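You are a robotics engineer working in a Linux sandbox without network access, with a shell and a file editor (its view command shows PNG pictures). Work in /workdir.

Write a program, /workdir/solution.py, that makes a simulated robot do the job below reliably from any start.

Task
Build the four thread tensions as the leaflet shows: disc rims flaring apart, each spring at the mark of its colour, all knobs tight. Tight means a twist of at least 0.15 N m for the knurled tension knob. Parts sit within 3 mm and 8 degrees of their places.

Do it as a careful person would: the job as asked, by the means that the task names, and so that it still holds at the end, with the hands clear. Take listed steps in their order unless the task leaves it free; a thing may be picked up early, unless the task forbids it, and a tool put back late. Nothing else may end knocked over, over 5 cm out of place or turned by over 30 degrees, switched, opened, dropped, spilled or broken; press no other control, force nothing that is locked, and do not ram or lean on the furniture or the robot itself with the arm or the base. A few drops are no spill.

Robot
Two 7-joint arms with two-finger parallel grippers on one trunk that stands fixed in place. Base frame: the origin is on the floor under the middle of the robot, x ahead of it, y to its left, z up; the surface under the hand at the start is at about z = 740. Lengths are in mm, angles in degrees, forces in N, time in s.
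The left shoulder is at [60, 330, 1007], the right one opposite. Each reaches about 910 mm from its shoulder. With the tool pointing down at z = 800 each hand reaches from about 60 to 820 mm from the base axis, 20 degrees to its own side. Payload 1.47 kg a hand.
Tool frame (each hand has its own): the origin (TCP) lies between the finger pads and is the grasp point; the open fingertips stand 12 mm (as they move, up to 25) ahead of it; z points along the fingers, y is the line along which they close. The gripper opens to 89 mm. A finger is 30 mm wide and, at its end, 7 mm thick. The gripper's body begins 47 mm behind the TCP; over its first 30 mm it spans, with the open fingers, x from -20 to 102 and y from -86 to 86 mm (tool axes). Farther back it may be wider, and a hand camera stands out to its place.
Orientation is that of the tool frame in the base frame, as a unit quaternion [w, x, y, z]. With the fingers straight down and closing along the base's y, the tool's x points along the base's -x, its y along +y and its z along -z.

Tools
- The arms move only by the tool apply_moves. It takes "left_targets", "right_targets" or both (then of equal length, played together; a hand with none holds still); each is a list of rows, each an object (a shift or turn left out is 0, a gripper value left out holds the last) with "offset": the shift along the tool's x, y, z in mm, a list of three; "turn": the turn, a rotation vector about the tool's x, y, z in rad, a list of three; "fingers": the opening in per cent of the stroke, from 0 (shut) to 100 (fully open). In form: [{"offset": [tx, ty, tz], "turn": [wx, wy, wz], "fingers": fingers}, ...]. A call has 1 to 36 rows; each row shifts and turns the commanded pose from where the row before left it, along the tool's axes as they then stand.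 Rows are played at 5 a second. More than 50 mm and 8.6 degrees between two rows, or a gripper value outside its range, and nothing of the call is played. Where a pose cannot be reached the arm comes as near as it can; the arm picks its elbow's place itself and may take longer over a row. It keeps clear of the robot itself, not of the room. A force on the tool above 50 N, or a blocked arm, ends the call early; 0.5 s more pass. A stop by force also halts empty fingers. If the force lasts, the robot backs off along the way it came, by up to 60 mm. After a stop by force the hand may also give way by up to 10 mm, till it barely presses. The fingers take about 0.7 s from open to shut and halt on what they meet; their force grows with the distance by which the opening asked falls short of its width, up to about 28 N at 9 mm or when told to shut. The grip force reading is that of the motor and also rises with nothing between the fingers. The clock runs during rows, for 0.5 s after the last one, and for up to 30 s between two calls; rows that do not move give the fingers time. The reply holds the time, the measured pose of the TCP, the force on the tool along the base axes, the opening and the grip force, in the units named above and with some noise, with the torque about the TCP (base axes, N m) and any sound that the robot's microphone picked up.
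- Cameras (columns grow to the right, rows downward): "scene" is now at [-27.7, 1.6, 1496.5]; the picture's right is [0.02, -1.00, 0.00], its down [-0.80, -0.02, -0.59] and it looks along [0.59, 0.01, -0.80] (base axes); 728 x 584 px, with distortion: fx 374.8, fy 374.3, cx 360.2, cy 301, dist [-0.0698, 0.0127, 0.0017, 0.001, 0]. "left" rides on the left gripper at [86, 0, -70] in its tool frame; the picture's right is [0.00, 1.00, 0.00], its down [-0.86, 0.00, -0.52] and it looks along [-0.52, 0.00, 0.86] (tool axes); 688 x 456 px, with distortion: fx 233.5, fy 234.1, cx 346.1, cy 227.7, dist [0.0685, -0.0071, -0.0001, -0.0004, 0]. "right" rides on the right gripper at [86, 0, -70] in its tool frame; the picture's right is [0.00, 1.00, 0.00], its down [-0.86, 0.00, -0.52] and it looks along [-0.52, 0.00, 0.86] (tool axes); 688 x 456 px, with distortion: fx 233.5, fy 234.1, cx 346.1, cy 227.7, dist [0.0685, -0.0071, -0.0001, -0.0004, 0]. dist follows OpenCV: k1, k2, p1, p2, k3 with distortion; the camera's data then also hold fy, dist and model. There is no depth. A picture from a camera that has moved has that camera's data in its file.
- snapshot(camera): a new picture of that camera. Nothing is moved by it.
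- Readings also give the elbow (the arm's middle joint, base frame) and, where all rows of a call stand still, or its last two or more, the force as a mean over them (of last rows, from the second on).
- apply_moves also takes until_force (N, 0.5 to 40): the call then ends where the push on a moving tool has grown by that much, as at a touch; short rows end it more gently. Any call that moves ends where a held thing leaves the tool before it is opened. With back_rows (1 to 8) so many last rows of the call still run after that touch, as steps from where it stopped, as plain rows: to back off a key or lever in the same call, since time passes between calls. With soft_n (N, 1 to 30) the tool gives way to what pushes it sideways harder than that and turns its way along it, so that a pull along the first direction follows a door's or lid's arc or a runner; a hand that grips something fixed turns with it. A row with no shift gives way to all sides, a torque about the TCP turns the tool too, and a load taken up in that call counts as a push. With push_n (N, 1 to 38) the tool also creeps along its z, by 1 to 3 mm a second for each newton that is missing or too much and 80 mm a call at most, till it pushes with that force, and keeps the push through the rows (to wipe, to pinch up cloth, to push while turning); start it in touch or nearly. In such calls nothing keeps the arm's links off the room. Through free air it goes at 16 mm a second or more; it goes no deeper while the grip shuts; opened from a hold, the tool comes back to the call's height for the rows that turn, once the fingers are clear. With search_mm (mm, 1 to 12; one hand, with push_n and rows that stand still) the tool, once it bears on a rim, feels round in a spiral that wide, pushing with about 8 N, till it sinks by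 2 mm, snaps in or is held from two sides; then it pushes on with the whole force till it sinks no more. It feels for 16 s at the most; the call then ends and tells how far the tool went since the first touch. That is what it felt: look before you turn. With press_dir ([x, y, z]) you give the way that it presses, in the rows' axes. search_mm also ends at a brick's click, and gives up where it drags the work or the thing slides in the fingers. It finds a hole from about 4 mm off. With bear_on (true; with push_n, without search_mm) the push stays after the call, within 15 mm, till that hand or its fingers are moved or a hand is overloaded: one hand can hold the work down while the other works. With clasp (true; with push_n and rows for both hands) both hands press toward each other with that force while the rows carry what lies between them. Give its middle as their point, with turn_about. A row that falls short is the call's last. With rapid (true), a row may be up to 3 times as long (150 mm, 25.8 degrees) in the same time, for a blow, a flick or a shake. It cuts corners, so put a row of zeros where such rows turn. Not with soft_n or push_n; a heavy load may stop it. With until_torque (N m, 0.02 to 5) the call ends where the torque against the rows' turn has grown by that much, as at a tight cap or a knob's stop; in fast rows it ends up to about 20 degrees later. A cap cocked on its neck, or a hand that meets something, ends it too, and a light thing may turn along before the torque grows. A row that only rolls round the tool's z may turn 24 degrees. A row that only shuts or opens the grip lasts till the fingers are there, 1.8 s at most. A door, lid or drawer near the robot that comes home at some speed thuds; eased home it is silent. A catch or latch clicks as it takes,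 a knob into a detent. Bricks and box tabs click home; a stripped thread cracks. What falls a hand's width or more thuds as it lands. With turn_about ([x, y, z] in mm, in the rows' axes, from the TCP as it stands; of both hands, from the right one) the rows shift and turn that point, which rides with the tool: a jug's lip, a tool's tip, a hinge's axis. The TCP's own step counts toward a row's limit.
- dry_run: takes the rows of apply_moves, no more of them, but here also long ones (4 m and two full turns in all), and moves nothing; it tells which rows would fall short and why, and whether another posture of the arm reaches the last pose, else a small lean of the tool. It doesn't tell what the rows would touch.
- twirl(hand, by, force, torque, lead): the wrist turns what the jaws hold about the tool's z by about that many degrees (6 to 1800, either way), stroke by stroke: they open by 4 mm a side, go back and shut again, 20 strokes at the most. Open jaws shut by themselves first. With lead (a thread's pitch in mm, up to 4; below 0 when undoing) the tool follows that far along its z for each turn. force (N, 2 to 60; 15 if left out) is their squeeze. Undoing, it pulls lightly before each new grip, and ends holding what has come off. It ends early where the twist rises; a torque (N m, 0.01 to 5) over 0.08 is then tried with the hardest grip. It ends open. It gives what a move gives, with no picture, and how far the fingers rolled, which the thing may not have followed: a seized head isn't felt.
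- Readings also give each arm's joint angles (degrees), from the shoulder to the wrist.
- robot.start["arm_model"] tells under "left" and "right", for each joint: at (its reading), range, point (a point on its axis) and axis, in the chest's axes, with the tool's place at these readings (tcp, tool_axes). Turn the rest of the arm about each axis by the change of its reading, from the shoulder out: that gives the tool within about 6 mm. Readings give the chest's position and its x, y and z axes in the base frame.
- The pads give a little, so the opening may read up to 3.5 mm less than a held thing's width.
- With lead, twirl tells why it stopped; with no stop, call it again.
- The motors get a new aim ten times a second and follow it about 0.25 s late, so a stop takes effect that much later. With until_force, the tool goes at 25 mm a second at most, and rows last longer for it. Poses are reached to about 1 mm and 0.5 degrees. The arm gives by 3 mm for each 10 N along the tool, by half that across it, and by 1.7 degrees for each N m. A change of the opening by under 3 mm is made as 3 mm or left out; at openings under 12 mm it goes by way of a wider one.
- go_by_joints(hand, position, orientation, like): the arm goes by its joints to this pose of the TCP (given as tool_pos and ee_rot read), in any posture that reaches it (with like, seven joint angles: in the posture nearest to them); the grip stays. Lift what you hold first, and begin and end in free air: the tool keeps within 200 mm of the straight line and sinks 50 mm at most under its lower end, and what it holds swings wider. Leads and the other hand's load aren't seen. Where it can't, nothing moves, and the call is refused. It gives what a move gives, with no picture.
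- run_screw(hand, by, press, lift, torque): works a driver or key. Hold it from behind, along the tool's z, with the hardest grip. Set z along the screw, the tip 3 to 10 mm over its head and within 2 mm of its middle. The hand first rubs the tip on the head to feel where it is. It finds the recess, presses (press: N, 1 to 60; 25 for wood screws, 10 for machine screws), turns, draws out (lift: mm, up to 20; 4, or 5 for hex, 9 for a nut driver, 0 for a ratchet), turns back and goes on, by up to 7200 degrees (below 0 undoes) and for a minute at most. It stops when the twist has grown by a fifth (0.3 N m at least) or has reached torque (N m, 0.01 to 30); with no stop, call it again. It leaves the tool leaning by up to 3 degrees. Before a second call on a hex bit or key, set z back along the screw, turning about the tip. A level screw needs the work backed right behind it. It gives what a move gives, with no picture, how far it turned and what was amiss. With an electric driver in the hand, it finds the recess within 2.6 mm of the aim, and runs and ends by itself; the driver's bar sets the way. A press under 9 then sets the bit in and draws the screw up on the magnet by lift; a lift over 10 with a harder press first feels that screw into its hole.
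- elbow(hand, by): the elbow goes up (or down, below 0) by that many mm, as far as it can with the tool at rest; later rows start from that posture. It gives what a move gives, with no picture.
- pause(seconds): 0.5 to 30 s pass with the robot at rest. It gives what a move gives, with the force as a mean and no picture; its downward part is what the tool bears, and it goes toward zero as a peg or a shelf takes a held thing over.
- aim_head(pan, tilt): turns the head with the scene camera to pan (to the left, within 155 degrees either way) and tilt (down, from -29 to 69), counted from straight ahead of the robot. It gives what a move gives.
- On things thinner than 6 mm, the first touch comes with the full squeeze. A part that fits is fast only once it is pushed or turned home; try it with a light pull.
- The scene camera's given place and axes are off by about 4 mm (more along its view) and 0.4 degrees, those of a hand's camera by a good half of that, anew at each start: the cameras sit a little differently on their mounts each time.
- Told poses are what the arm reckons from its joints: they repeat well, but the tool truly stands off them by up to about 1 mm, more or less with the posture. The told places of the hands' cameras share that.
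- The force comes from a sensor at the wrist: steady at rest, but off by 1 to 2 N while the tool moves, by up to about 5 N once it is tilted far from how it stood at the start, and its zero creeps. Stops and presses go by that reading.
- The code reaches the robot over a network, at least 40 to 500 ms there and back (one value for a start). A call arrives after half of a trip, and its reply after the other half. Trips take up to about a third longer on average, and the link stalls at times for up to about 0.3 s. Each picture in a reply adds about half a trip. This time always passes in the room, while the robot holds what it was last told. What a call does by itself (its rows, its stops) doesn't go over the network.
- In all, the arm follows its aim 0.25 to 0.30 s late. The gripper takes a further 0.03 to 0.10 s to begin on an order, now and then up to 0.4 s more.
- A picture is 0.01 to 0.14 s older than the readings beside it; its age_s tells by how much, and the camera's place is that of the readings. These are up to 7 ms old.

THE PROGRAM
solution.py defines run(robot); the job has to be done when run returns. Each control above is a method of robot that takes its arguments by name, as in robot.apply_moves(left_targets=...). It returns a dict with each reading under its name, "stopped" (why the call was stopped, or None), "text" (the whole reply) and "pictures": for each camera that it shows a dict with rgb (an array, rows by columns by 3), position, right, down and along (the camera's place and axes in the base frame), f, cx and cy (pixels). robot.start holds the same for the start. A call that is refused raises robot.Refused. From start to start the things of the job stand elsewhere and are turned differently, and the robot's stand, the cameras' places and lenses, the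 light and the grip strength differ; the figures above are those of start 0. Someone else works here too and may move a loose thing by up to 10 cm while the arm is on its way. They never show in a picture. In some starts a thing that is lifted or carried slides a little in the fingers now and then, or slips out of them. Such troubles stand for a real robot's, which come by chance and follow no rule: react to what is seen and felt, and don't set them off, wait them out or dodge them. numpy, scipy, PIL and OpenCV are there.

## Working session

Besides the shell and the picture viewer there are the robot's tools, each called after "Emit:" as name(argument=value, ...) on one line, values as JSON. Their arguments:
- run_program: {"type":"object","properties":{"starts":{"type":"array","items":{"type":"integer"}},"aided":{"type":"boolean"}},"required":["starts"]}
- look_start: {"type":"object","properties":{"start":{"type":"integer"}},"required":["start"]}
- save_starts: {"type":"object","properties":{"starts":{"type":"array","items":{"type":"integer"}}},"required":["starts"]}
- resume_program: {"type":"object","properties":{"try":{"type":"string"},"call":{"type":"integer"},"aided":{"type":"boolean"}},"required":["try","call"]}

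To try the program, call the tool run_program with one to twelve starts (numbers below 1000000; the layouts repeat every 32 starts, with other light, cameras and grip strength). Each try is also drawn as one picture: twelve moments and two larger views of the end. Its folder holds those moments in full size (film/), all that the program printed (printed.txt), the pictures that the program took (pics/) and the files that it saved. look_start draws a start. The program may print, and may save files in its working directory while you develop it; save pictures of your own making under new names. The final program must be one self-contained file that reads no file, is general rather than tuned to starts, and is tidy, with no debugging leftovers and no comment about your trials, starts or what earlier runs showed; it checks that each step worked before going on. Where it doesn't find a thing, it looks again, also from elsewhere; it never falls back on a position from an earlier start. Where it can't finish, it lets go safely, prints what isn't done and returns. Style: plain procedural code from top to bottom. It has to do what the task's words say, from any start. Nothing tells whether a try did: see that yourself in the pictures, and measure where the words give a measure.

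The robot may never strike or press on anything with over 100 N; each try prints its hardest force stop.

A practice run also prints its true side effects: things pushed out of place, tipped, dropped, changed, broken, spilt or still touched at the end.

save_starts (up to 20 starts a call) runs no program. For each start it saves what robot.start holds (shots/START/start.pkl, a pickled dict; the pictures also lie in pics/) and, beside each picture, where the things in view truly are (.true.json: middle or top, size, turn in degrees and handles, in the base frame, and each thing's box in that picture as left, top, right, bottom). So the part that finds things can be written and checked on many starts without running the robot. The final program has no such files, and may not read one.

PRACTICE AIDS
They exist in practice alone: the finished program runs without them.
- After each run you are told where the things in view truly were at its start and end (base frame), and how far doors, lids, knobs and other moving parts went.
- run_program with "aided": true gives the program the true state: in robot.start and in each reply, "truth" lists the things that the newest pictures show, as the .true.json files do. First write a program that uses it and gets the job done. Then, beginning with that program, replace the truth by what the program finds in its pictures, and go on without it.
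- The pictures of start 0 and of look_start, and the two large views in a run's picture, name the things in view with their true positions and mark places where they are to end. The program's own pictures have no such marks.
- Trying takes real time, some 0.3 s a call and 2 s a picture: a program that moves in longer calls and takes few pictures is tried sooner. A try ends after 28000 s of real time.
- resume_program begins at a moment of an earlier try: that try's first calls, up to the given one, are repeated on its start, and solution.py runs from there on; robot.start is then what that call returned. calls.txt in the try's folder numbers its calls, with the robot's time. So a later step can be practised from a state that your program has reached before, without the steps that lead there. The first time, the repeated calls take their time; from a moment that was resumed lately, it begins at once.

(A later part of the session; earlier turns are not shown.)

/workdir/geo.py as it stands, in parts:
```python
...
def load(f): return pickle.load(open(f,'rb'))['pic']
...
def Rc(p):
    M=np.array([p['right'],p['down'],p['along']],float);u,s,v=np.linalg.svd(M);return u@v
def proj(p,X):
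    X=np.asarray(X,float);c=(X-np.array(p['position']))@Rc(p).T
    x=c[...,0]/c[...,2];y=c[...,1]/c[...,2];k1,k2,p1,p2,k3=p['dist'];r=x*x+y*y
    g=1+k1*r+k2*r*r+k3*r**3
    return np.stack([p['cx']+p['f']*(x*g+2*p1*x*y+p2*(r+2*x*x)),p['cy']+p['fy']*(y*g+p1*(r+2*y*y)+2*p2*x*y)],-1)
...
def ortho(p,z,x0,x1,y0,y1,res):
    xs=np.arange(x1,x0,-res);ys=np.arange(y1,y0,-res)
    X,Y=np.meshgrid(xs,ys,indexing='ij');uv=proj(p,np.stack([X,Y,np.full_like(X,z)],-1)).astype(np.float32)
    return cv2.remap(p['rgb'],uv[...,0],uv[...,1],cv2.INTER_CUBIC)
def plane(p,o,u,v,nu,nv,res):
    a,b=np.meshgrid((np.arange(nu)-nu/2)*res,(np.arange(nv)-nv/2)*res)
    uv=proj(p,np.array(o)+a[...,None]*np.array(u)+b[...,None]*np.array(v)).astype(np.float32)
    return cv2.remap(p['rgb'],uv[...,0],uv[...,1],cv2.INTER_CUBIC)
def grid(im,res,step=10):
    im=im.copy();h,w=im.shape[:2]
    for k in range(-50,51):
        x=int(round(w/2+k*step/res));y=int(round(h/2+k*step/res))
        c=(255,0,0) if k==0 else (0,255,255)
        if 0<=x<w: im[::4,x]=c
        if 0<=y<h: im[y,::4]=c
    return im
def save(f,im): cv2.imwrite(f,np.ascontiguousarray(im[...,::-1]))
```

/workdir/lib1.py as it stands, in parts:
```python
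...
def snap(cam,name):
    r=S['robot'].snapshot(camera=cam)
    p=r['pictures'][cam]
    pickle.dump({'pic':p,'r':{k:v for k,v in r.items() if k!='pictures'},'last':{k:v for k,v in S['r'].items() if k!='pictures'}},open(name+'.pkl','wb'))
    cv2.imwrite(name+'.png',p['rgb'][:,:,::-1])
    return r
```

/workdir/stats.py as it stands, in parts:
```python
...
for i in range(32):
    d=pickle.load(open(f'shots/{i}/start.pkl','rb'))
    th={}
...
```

View /workdir/v/m.png

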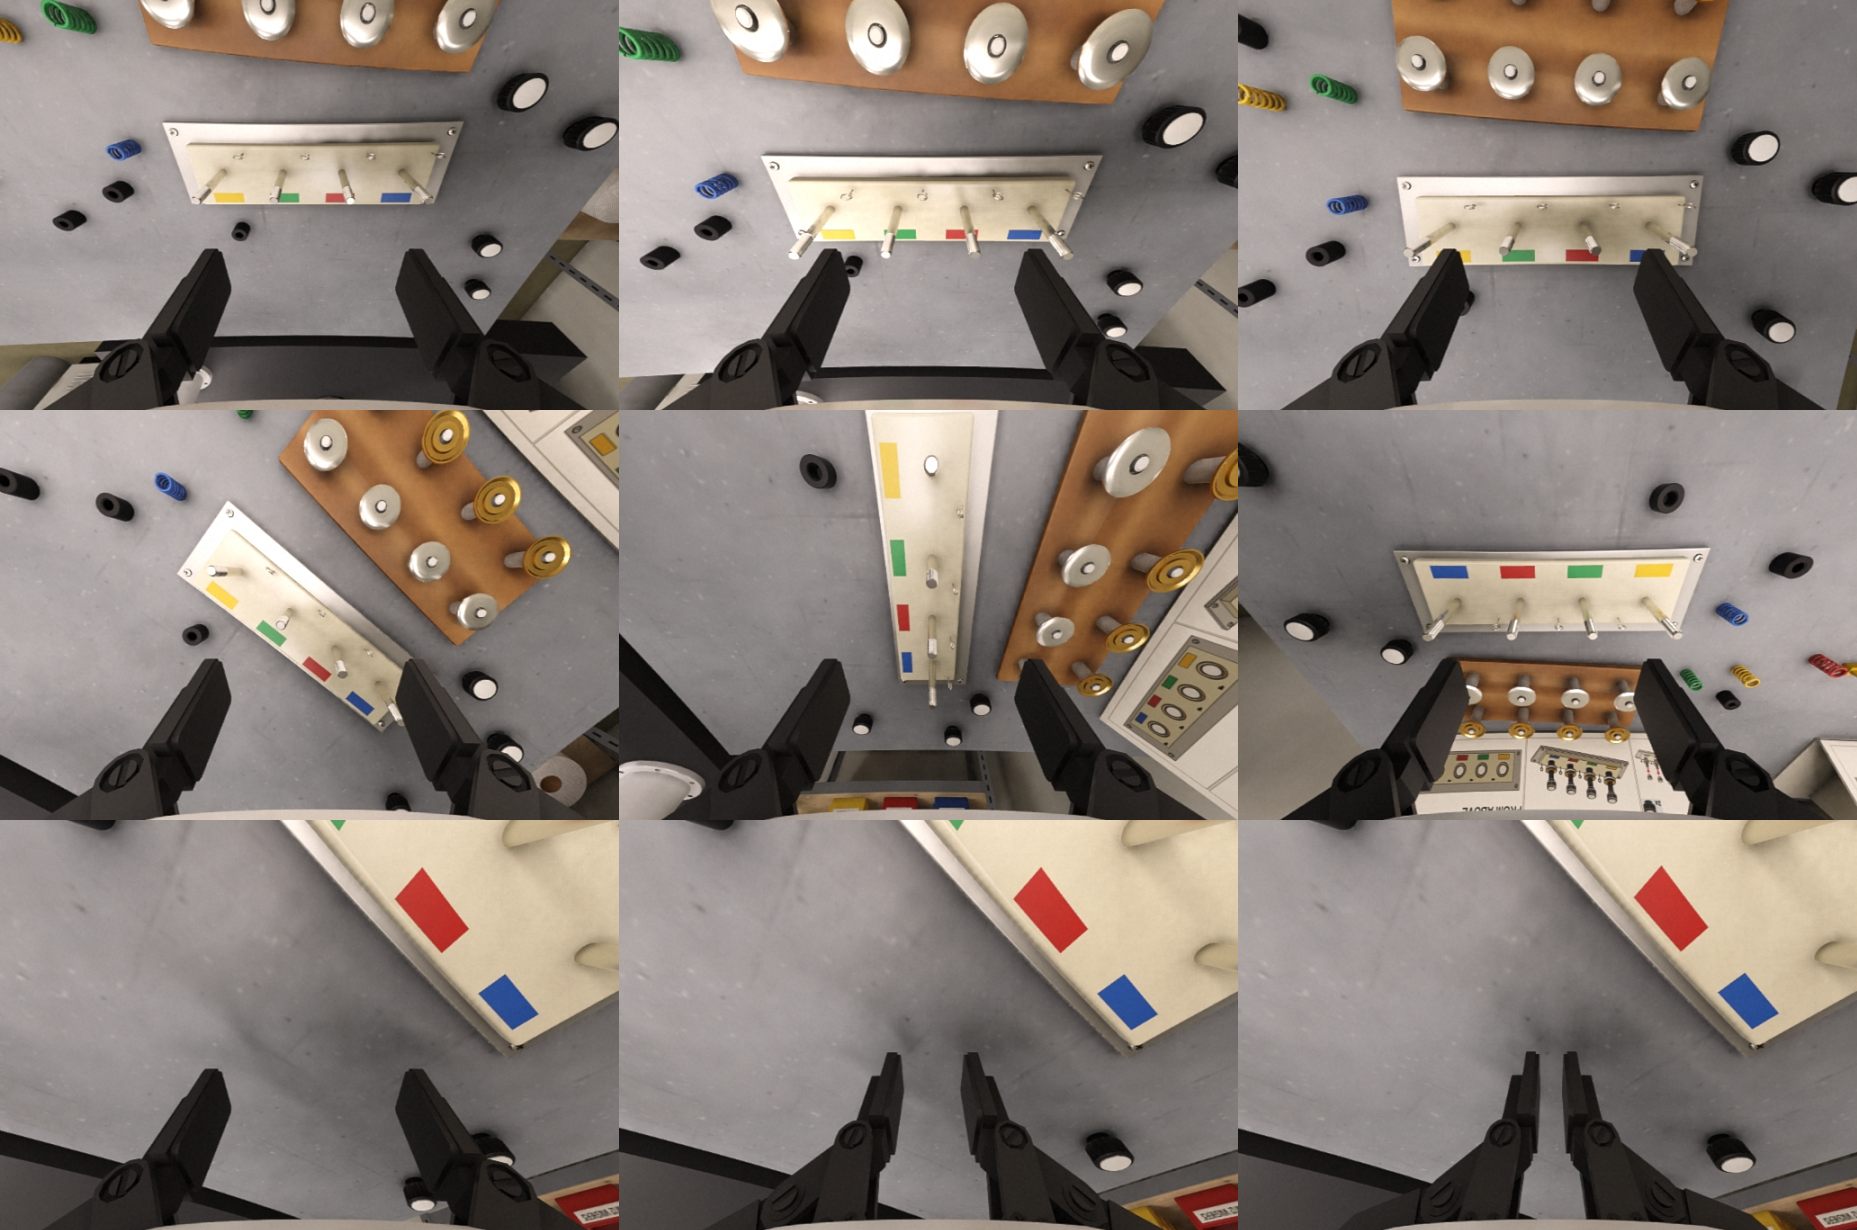

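```bash
cd /workdir; cat > cal0.py <<'E'
from geo import *
from scipy.optimize import least_squares
from scipy.spatial.transform import Rotation as Rot
from scipy.ndimage import map_coordinates, gaussian_filter1d
def samp(img,uv): return np.stack([map_coordinates(img[...,c],[uv[...,1],uv[...,0]],order=1,cval=np.nan) for c in range(3)],-1)
def mark(p,c,yaw,W=32,H=16):
    img=p['rgb'].astype(float)
    a=np.array([np.cos(yaw),np.sin(yaw),0]);b=np.array([-np.sin(yaw),np.cos(yaw),0])
    c=np.array(c,float);size=[H,W]
    for it,r in enumerate((6,3,3)):
        for k,(u,v,hu,hv) in enumerate(((a,b,H/2,W/2),(b,a,W/2,H/2))):
            inner=np.nanmedian(samp(img,proj(p,c+np.random.RandomState(0).uniform(-4,4,(50,3))*[1,1,0])),0)
            if np.isnan(inner).any() or np.ptp(inner)<50: return None
            e=[]
            for s in (1,-1):
                t=np.arange(-r,r+.01,.1);w=np.linspace(-hv+2.5,hv-2.5,15)
                P=c+s*u*(hu+t)[None,:,None]+v*w[:,None,None]
                S=samp(img,proj(p,P))
                if np.isnan(S).any(): return None
                d=np.linalg.norm(S-inner,axis=-1)
                g=gaussian_filter1d(d,4,axis=1,order=1,mode='nearest')
                ok=(S[:,-1].min(-1)>110)&(d[:,0]<40)
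                if ok.sum()<5: return None
                gg=np.maximum(g-g.max(1,keepdims=True)*.4,0);o=(gg*t).sum(1)/gg.sum(1)
                e.append(np.median(o[ok]))
            c=c+u*(e[0]-e[1])/2;size[k]=2*hu+e[0]+e[1]
    return c,size
def fix(p,m):
    q=dict(p);R=Rc(p);q['position']=np.array(p['position'])+m[:3]@R
    R=Rot.from_rotvec(np.radians(m[3:6])).as_matrix()@R;q['right'],q['down'],q['along']=R;return q
if __name__=='__main__':
  out={}
  for h in 'rl':
    pics=[load(f'runs/005_start0/{h}{k}.pkl') for k in range(11)]
    m=np.zeros(6);pan=np.array([511,46,0,760.,62.])
    def marks(pan): return np.array([[pan[0]-np.sin(pan[2])*s*pan[4],pan[1]+np.cos(pan[2])*s*pan[4],pan[3]] for s in (1.5,.5,-.5,-1.5)])
    for it in range(3):
        obs=[]
        for i,p in enumerate(pics):
            q=fix(p,m)
            for k,c in enumerate(marks(pan)):
                r=mark(q,c,pan[2])
                if r: obs.append((i,k,proj(q,r[0]),r[1]))
        def res(x):
            Q=[fix(p,x[:6]) for p in pics];M=marks(x[6:])
            return np.concatenate([proj(Q[i],M[k])-uv for i,k,uv,_ in obs])
        s=least_squares(res,np.r_[m,pan],loss='soft_l1',f_scale=.5);m=s.x[:6];pan=s.x[6:]
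        print(h,len(obs),m.round(2),pan.round(3),np.std(s.fun).round(2),np.median([o[3] for o in obs],0))
    for i in range(11): print(i,[(o[1],tuple(f.round(1).tolist())) for o,f in zip(obs,s.fun.reshape(-1,2)) if o[0]==i])
    out[h]=(m,pan)
  pickle.dump(out,open('cal0.pkl','wb'))
E
python3 cal0.py
```

```text
r 17 [ 0.03 -3.02  3.65  0.05  0.23 -0.19] [ 5.10993e+02  4.43460e+01 -2.00000e-03  7.58563e+02  6.21280e+01] 0.14 [12.41591232 32.50720197]
r 17 [ 0.35 -2.78  4.04  0.01  0.31 -0.21] [ 5.11068e+02  4.43720e+01 -3.00000e-03  7.58958e+02  6.19300e+01] 0.16 [12.26375865 32.00601065]
r 17 [ 0.37 -2.8   4.03  0.02  0.31 -0.21] [ 5.11068e+02  4.43730e+01 -3.00000e-03  7.58949e+02  6.19350e+01] 0.16 [12.22997592 31.91863336]
0 [(0, (-0.1, -0.1))]
1 [(0, (-0.0, 0.1)), (3, (-0.1, -0.2))]
2 []
3 [(0, (0.0, 0.0)), (1, (0.0, -0.0))]
4 [(0, (0.4, -0.0)), (1, (-0.2, -0.1))]
5 [(1, (-0.2, -0.1)), (2, (-0.1, -0.2))]
6 [(0, (0.2, 0.2)), (1, (-0.2, 0.1)), (2, (-0.2, 0.1))]
7 []
8 [(0, (-0.1, 0.1)), (1, (-0.1, -0.0))]
9 [(0, (0.4, -0.1))]
10 [(0, (0.2, 0.1)), (1, (0.0, 0.2))]
l 12 [ 2.55  1.73  4.48 -0.24  0.44 -0.32] [ 5.10265e+02  4.31700e+01 -1.40000e-02  7.56033e+02  6.21560e+01] 0.07 [12.19327696 32.06644689]
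l 18 [-0.17 -0.58  3.94  0.24 -0.33  0.47] [5.10070e+02 4.24950e+01 6.00000e-03 7.54793e+02 6.26040e+01] 0.17 [12.26961276 32.13805839]
l 18 [-0.08 -0.6   3.98  0.24 -0.3   0.45] [5.10069e+02 4.25140e+01 5.00000e-03 7.54768e+02 6.25930e+01] 0.16 [12.33944933 32.32967072]
0 [(0, (0.4, 0.1))]
1 [(0, (0.1, 0.2))]
2 []
3 [(0, (0.1, 0.1)), (1, (-0.1, -0.1))]
4 [(0, (0.1, -0.3))]
5 [(0, (-0.1, 0.2)), (1, (-0.2, 0.3)), (2, (0.1, -0.0)), (3, (-0.0, -0.0))]
6 [(0, (0.1, -0.1)), (1, (0.0, -0.1)), (2, (0.0, -0.1))]
7 [(0, (0.0, 0.1)), (1, (0.1, 0.0))]
8 [(0, (-0.2, 0.0)), (1, (0.1, -0.1))]
9 [(0, (-0.2, -0.5))]
10 [(0, (0.0, 0.2))]/workdir/cal0.py:24: RuntimeWarning: invalid value encountered in divide
  gg=np.maximum(g-g.max(1,keepdims=True)*.4,0);o=(gg*t).sum(1)/gg.sum(1)
```

```bash
cd /workdir; sed -i 's/W=32,H=16/W=32,H=12/; s/enumerate((6,3,3))/enumerate((5,3,3))/; s/uniform(-4,4/uniform(-2,2/; s/ok=(S\[:,-1\].min(-1)>110)&(d\[:,0\]<40)/ok=(S[:,-1].min(-1)>110)\&((d[:,0]<50)|(it==0))\&(g.max(1)>0)/; s/gg.sum(1)$/(gg.sum(1)+1e-9)/' cal0.py; python3 cal0.py; python3 - <<'E'
from cal0 import *
cal=pickle.load(open('cal0.pkl','rb'))
ims=[]
for h,k in (('r',2),('l',2),('r',1)):
    p=fix(load(f'runs/005_start0/{h}{k}.pkl'),cal[h][0]);pan=cal[h][1]
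    ims.append(ortho(p,pan[3],485,600,-110,200,.2))
save('v/m.png',np.vstack(ims))
E
```

```text
r 28 [-0.26 -1.82  4.22 -0.25  0.15 -0.07] [ 5.11127e+02  4.42620e+01 -1.00000e-03  7.58934e+02  6.18560e+01] 0.14 [12.23878529 32.54767815]
r 26 [-0.29 -1.7   3.84 -0.27  0.14 -0.15] [ 5.11065e+02  4.42990e+01 -3.00000e-03  7.59045e+02  6.19370e+01] 0.15 [11.96974495 31.97270836]
r 26 [-0.29 -1.69  3.84 -0.27  0.14 -0.15] [ 5.11065e+02  4.43000e+01 -3.00000e-03  7.59047e+02  6.19350e+01] 0.15 [11.9837137 32.0061129]
0 [(0, (-0.1, -0.1))]
1 [(0, (-0.1, 0.1)), (3, (-0.1, -0.2))]
2 []
3 [(0, (0.1, -0.0)), (1, (0.0, 0.0))]
4 [(0, (0.1, 0.2)), (1, (0.0, -0.1)), (2, (0.1, -0.2))]
5 [(0, (-0.1, 0.0)), (1, (-0.1, -0.1)), (2, (0.0, -0.2))]
6 [(0, (-0.1, 0.3)), (1, (-0.2, 0.1)), (2, (-0.1, 0.0)), (3, (-0.0, -0.1))]
7 [(0, (0.1, -0.2)), (1, (0.0, -0.1)), (2, (0.1, -0.4))]
8 [(0, (-0.1, 0.3)), (1, (-0.0, 0.2))]
9 [(0, (0.4, 0.0)), (1, (0.1, 0.2))]
10 [(0, (0.1, 0.3)), (1, (0.0, 0.2)), (2, (-0.0, -0.0)), (3, (0.1, -0.2))]
l 15 [ 0.92  0.05  4.31  0.12 -0.04  0.15] [ 5.10168e+02  4.27630e+01 -3.00000e-03  7.55394e+02  6.23300e+01] 0.2 [12.01820234 32.01335457]
l 29 [ 1.14  0.47  4.    0.1   0.05 -0.03] [ 5.10159e+02  4.29180e+01 -7.00000e-03  7.56264e+02  6.21840e+01] 0.18 [12.09973773 32.25029423]
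l 27 [ 1.24  0.59  4.07  0.09  0.08 -0.08] [ 5.1019e+02  4.2986e+01 -8.0000e-03  7.5639e+02  6.2150e+01] 0.15 [12.0627503  32.18919354]
0 [(0, (0.1, 0.0))]
1 [(0, (-0.1, 0.4))]
2 []
3 [(0, (0.1, -0.1)), (1, (0.0, -0.1)), (3, (-0.2, 0.1))]
4 [(0, (-0.1, 0.0)), (1, (-0.1, -0.0)), (2, (-0.1, -0.3)), (3, (-0.2, -0.2))]
5 [(0, (0.1, 0.2)), (1, (0.0, 0.1)), (2, (0.1, -0.0)), (3, (0.2, -0.0))]
6 [(0, (0.1, 0.2)), (1, (0.1, -0.0)), (2, (0.1, -0.1)), (3, (0.2, -0.3))]
7 [(0, (-0.1, 0.2)), (1, (-0.0, 0.1)), (2, (0.1, -0.2)), (3, (-0.1, -0.1))]
8 [(0, (-0.2, 0.1)), (1, (-0.1, -0.1))]
9 []
10 [(0, (-0.2, 0.1)), (1, (0.0, 0.3)), (2, (0.0, 0.0)), (3, (0.1, -0.2))]
```

View /workdir/v/m.png

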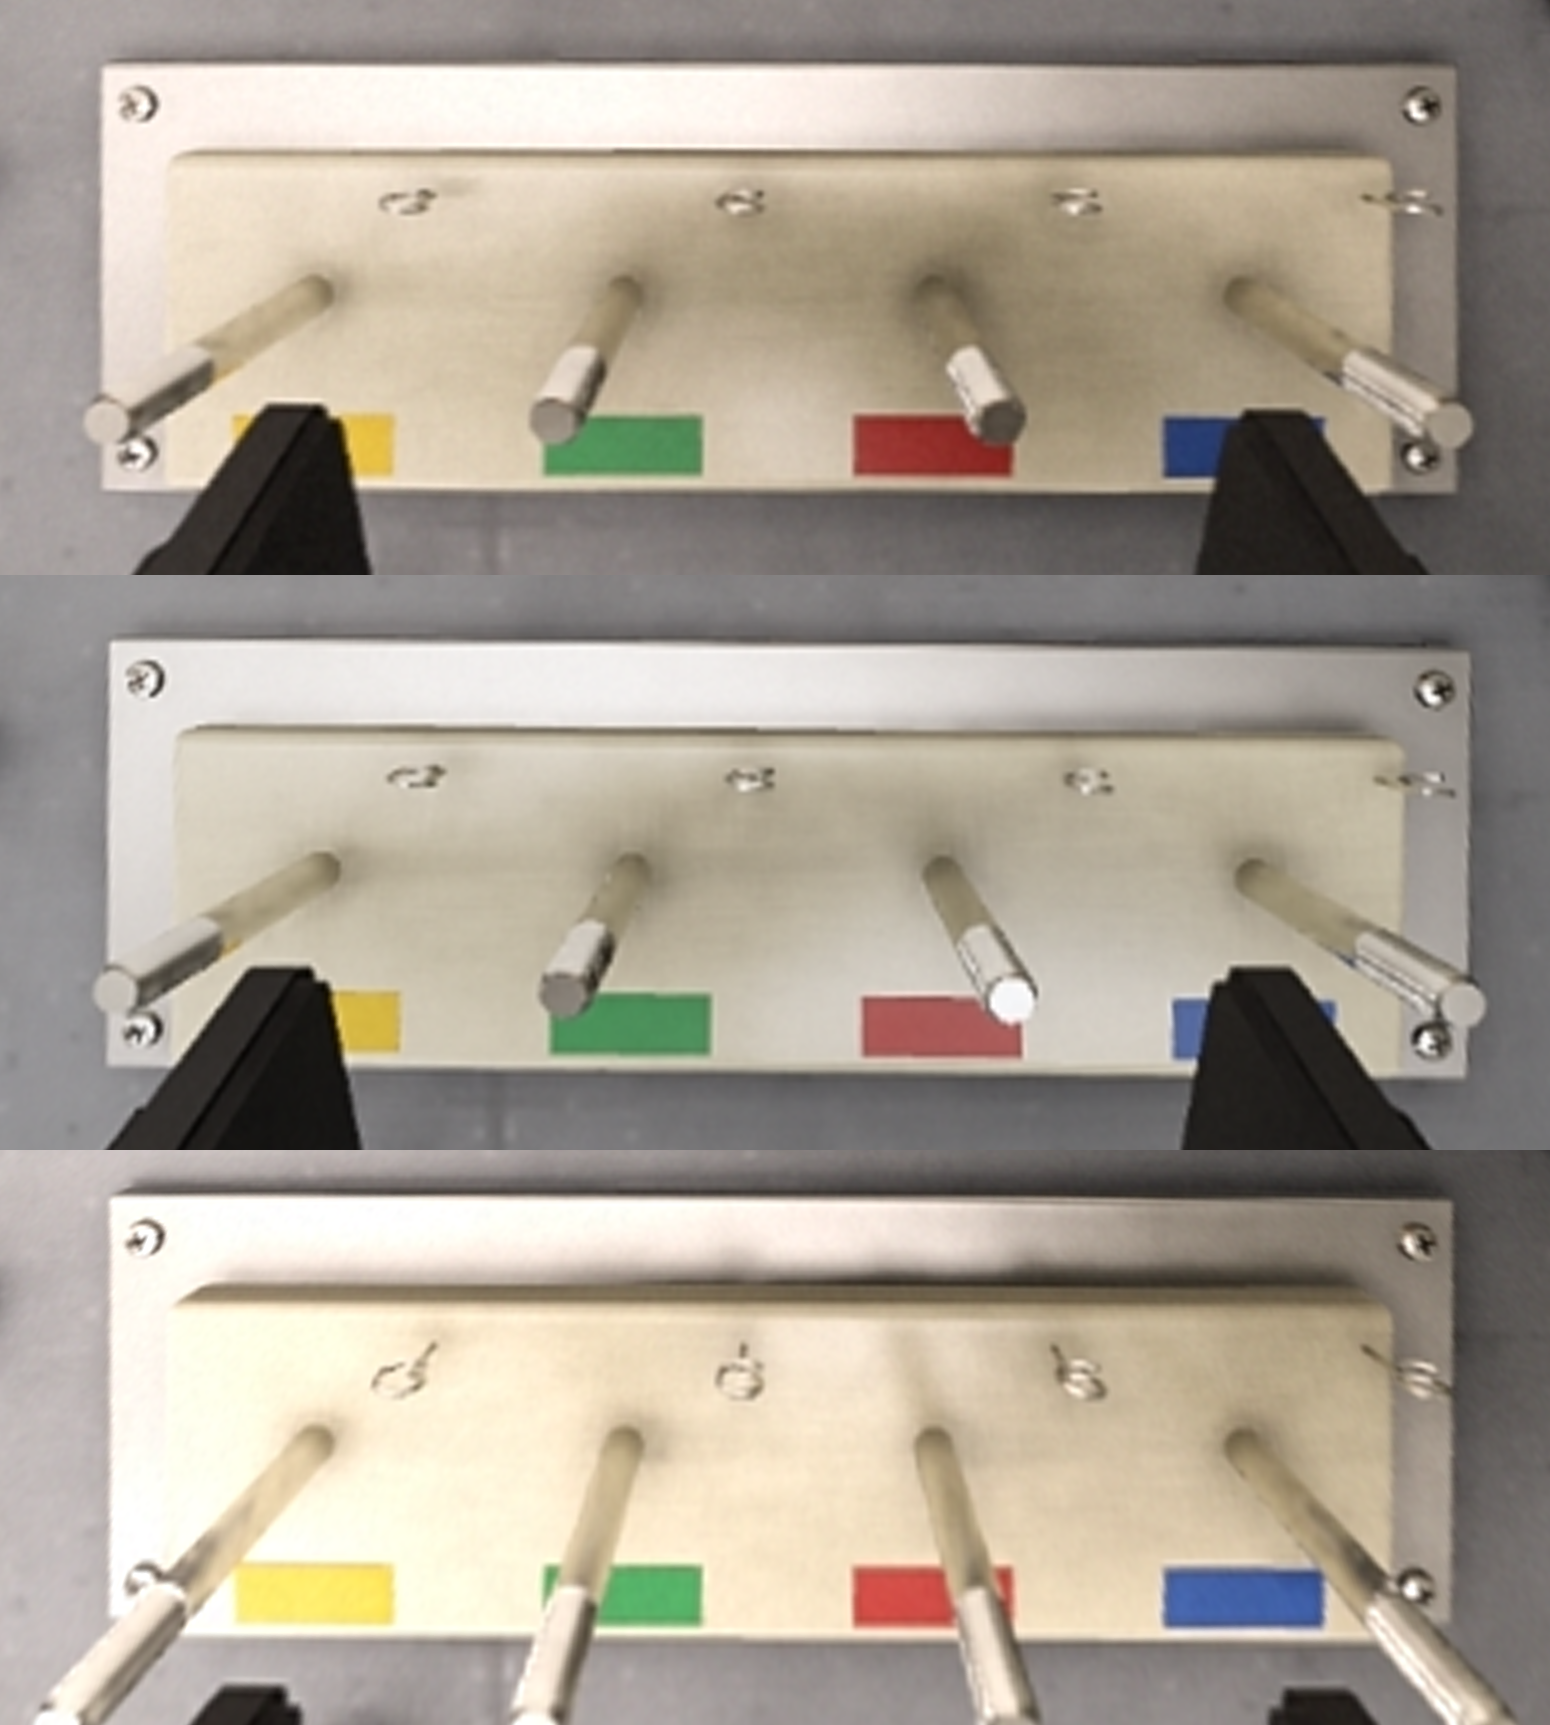

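```bash
cd /workdir; sed -i 's/M=marks(x\[6:\])/x=x.copy();x[9]=758;x[10]=62;M=marks(x[6:])/; s/pan=np.array(\[511,46,0,760.,62.\])/pan=np.array([511,43.5,0,758.,62.]);m[:3]=[0,-1,4]/' cal0.py; python3 cal0.py | grep '^[rl]'; python3 - <<'E'
from cal0 import *
cal=pickle.load(open('cal0.pkl','rb'))
rows=[]
for h,k in (('r',2),('r',6),('r',4),('l',2),('l',6),('l',10)):
    p=fix(load(f'runs/005_start0/{h}{k}.pkl'),cal[h][0]);pan=cal[h][1]
    ims=[]
    for s in (1.5,.5,-.5,-1.5):
        c=np.array([pan[0]-np.sin(pan[2])*s*62+30,pan[1]+s*62+30*np.sin(pan[2]),820])
        ims.append(grid(plane(p,c,[0,-1,0],[-1,0,0],240,240,.06),.06,3))
    c=np.array([pan[0]-np.sin(pan[2])*.5*62+30,pan[1]+.5*62+30*np.sin(pan[2]),758])
    ims.append(grid(plane(p,c,[0,-1,0],[-1,0,0],240,240,.06),.06,3))
    rows.append(np.hstack(ims))
save('v/m.png',np.vstack(rows))
p=fix(load(f'runs/005_start0/r6.pkl'),cal['r'][0]);pan=cal['r'][1]
a=grid(plane(p,[541,pan[1],790],[0,-1,0],[0,0,-1],1500,600,.15),.15,10)
save('v/m2.png',a)
E
```

```text
r 30 [-0.12 -2.22  4.53 -0.26  0.19 -0.14] [ 5.11066e+02  4.43140e+01 -3.00000e-03  7.58000e+02  6.20000e+01] 0.16 [12.09833877 32.28775591]
r 26 [-0.2  -2.18  4.52 -0.27  0.16 -0.13] [ 5.11043e+02  4.43130e+01 -3.00000e-03  7.58000e+02  6.20000e+01] 0.16 [11.99996089 32.04914012]
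r 26 [-0.2  -2.18  4.52 -0.27  0.16 -0.14] [ 5.11043e+02  4.43140e+01 -3.00000e-03  7.58000e+02  6.20000e+01] 0.16 [11.9996373  32.04565528]
l 27 [ 0.68  1.37  3.14  0.07 -0.09  0.14] [ 5.10237e+02  4.28220e+01 -3.00000e-03  7.58000e+02  6.20000e+01] 0.19 [11.91165392 31.73163677]
l 28 [ 1.32  1.34  3.25  0.07  0.1  -0.07] [ 5.10221e+02  4.30080e+01 -8.00000e-03  7.58000e+02  6.20000e+01] 0.18 [12.02031405 32.08140449]
l 28 [ 1.32  1.34  3.25  0.07  0.1  -0.07] [ 5.10221e+02  4.30070e+01 -8.00000e-03  7.58000e+02  6.20000e+01] 0.18 [12.01420828 32.05977198]
```

View /workdir/v/m.png

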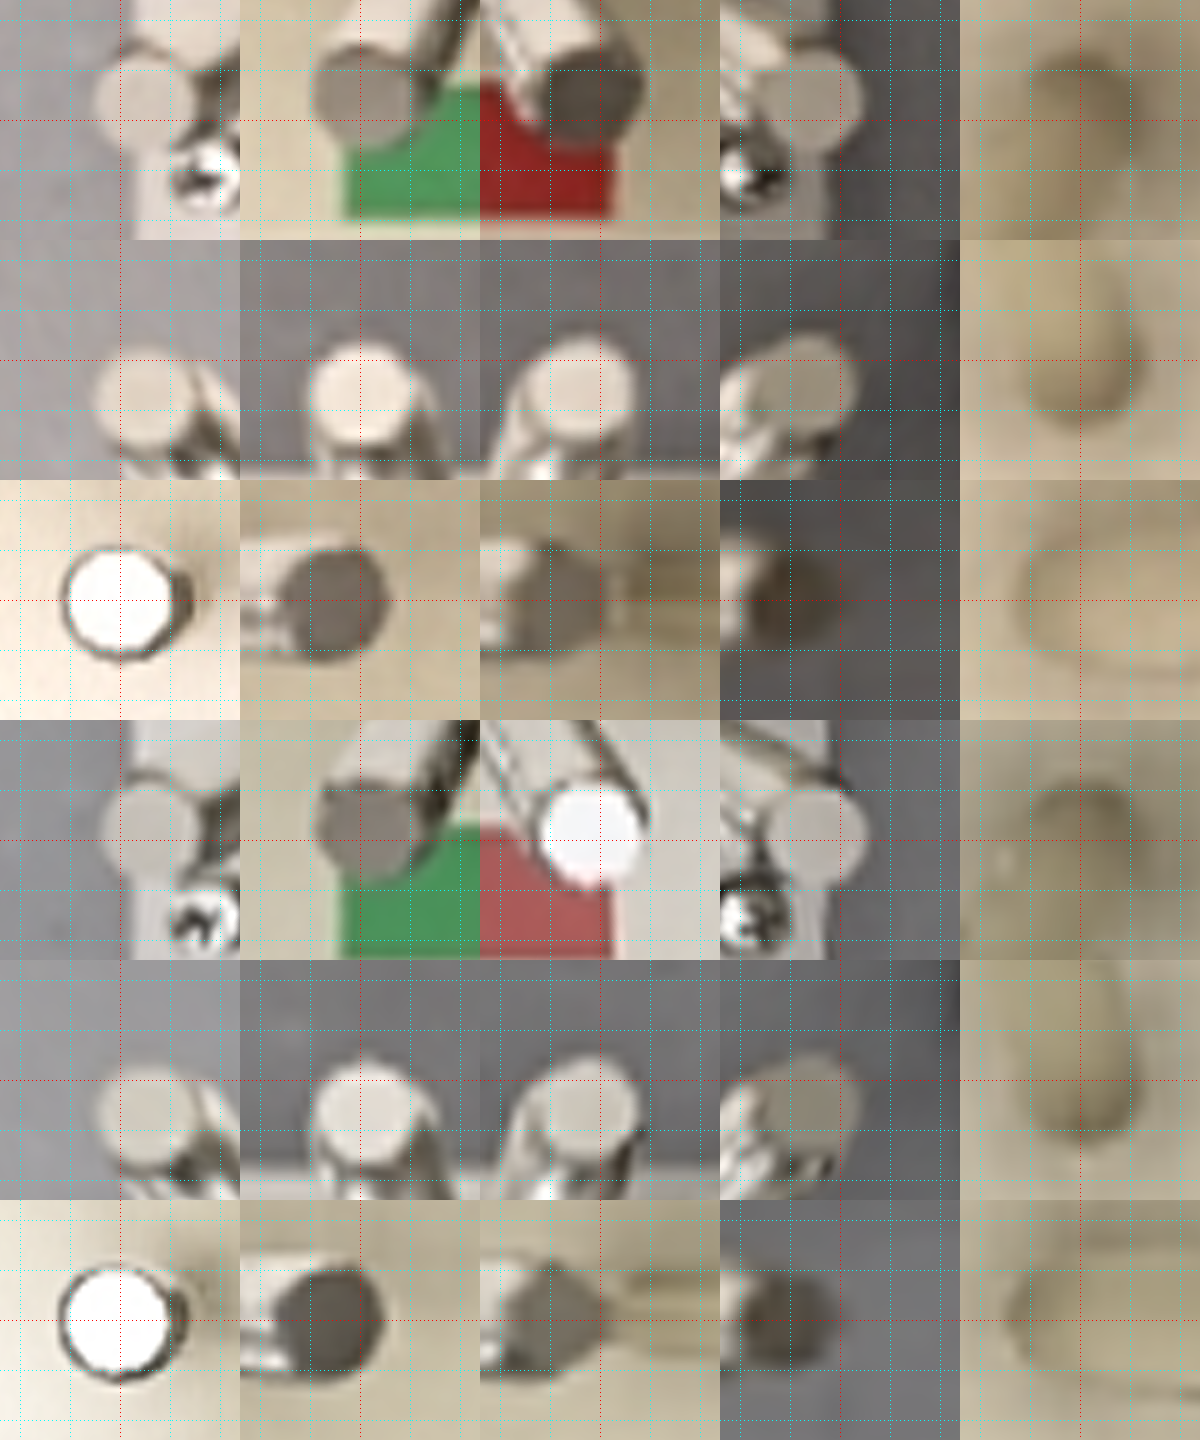

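```bash
cd /workdir; python3 - <<'E'
from cal0 import *
cal=pickle.load(open('cal0.pkl','rb'))
rows=[]
for h,k in (('r',2),('r',6),('l',2),('l',6)):
    p=fix(load(f'runs/005_start0/{h}{k}.pkl'),cal[h][0]);pan=cal[h][1]
    ims=[]
    for s in (1.5,.5,-.5,-1.5):
        c=np.array([pan[0]-np.sin(pan[2])*s*62+30,pan[1]+s*62+30*np.sin(pan[2]),817.6])
        ims.append(grid(plane(p,c,[0,-1,0],[-1,0,0],200,200,.06),.06,3))
    rows.append(np.hstack(ims))
save('v/m1.png',np.vstack(rows))
L=lambda n:fix(load(f'runs/004_start0/{n}.pkl'),cal['l' if n[0]=='b' else 'r'][0])
L5=lambda n:fix(load(f'runs/005_start0/{n}.pkl'),cal[n[0]][0])
T=lambda p,c:grid(plane(p,c,[0,-1,0],[-1,0,0],400,400,.1),.1,5)
def V(p,c):
    d=np.array(c)-p['position'];u=np.array([d[1],-d[0],0]);u/=np.linalg.norm(u)
    return grid(plane(p,c,u,[0,0,-1],400,400,.1),.1,5)
r1=[T(L('b2'),[512,262,756]),T(L('b1'),[512,262,756]),T(L('b2'),[560,230,764]),V(L('b3'),[648,280,752])]
r2=[T(L5('r1'),[662,73,780]),T(L5('r4'),[726,69,780]),T(L('a5'),[726,69,780]),V(L('a8'),[662,73,778])]
a=L('a10');b=L('a9')
X,e=tri([(a,[687-(1250-874)/1.2,455-260/1.2]),(b,[687-392/1.2,455-331/1.2])]);print(X,e)
X2,e=tri([(a,[687-(1303-874)/1.2,455-92/1.2]),(b,[687-425/1.2,455-200/1.2])]);print(X2,e)
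r3=[T(a,X),V(a,[X2[0],X2[1],750]),V(L('b3'),[541,137,800]),V(L('b3'),[541,137,770])]
save('v/m.png',np.vstack([np.hstack(r) for r in (r1,r2,r3)]))
E
```

```text
[ 434.66636684 -177.48842651  762.44746667] [array([-1.2,  0.3]), array([ 0.7, -0.2])]
[ 570.60577174 -206.71525396  762.21279809] [array([-1.1,  0. ]), array([0.8, 0. ])]
```

View /workdir/v/m.png

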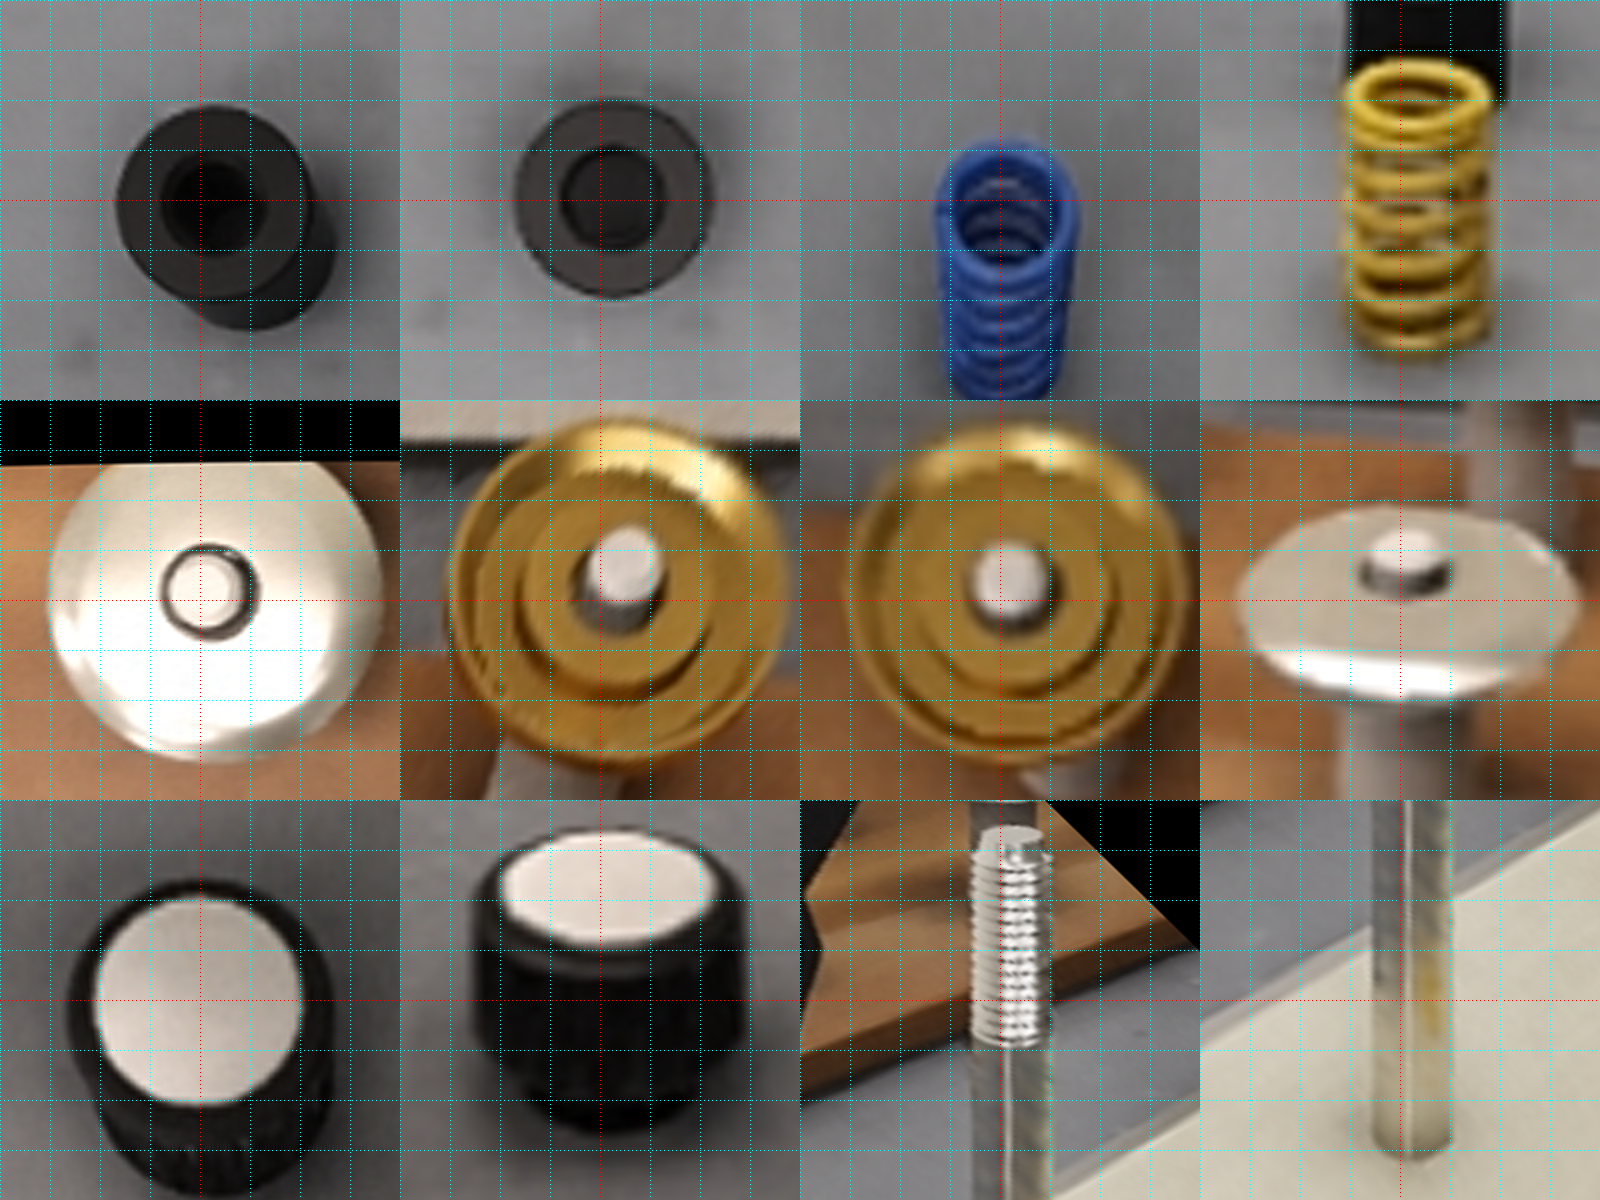

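View /workdir/v/m1.png

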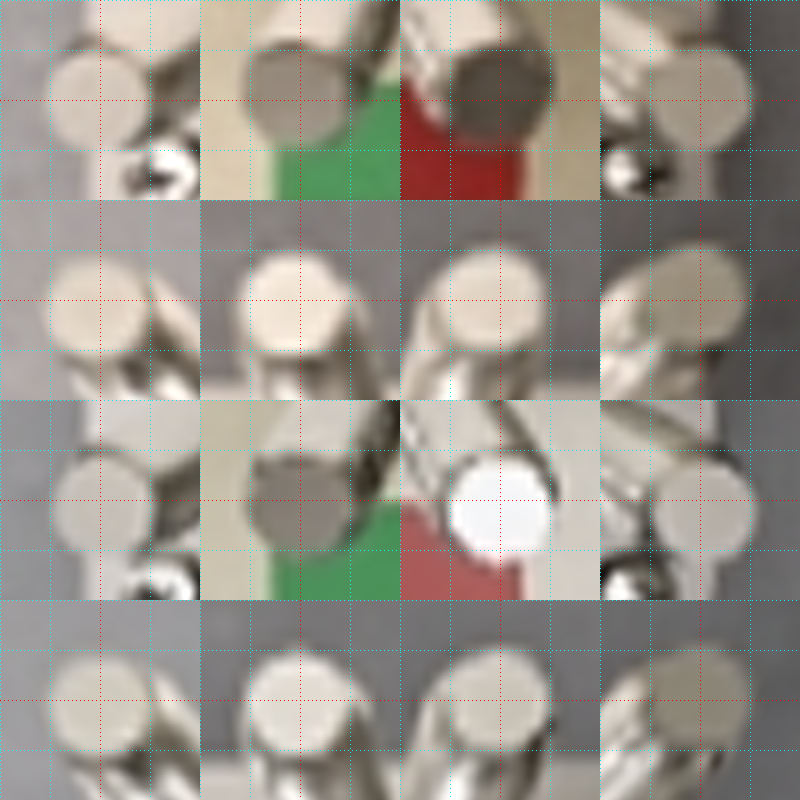

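```bash
cd /workdir; python3 - <<'E'
from geo import *
ims=[]
for i in range(32):
    d=pickle.load(open(f'shots/{i}/start.pkl','rb'))
    im=ortho(d['pictures']['scene'],745,250,950,-550,500,2.3)
    for s in (330,-330): cv2.circle(im,(int((500-s)/2.3),int((950-60)/2.3)),int(715/2.3),(255,0,0),1)
    cv2.putText(im,str(i),(5,20),0,.7,(255,255,0),2)
    ims.append(im)
for k in range(2): save(f'v/m{k}.png',np.vstack([np.hstack(ims[k*16+r*4:k*16+r*4+4]) for r in range(4)]))
E
```

```text
(no output)
```

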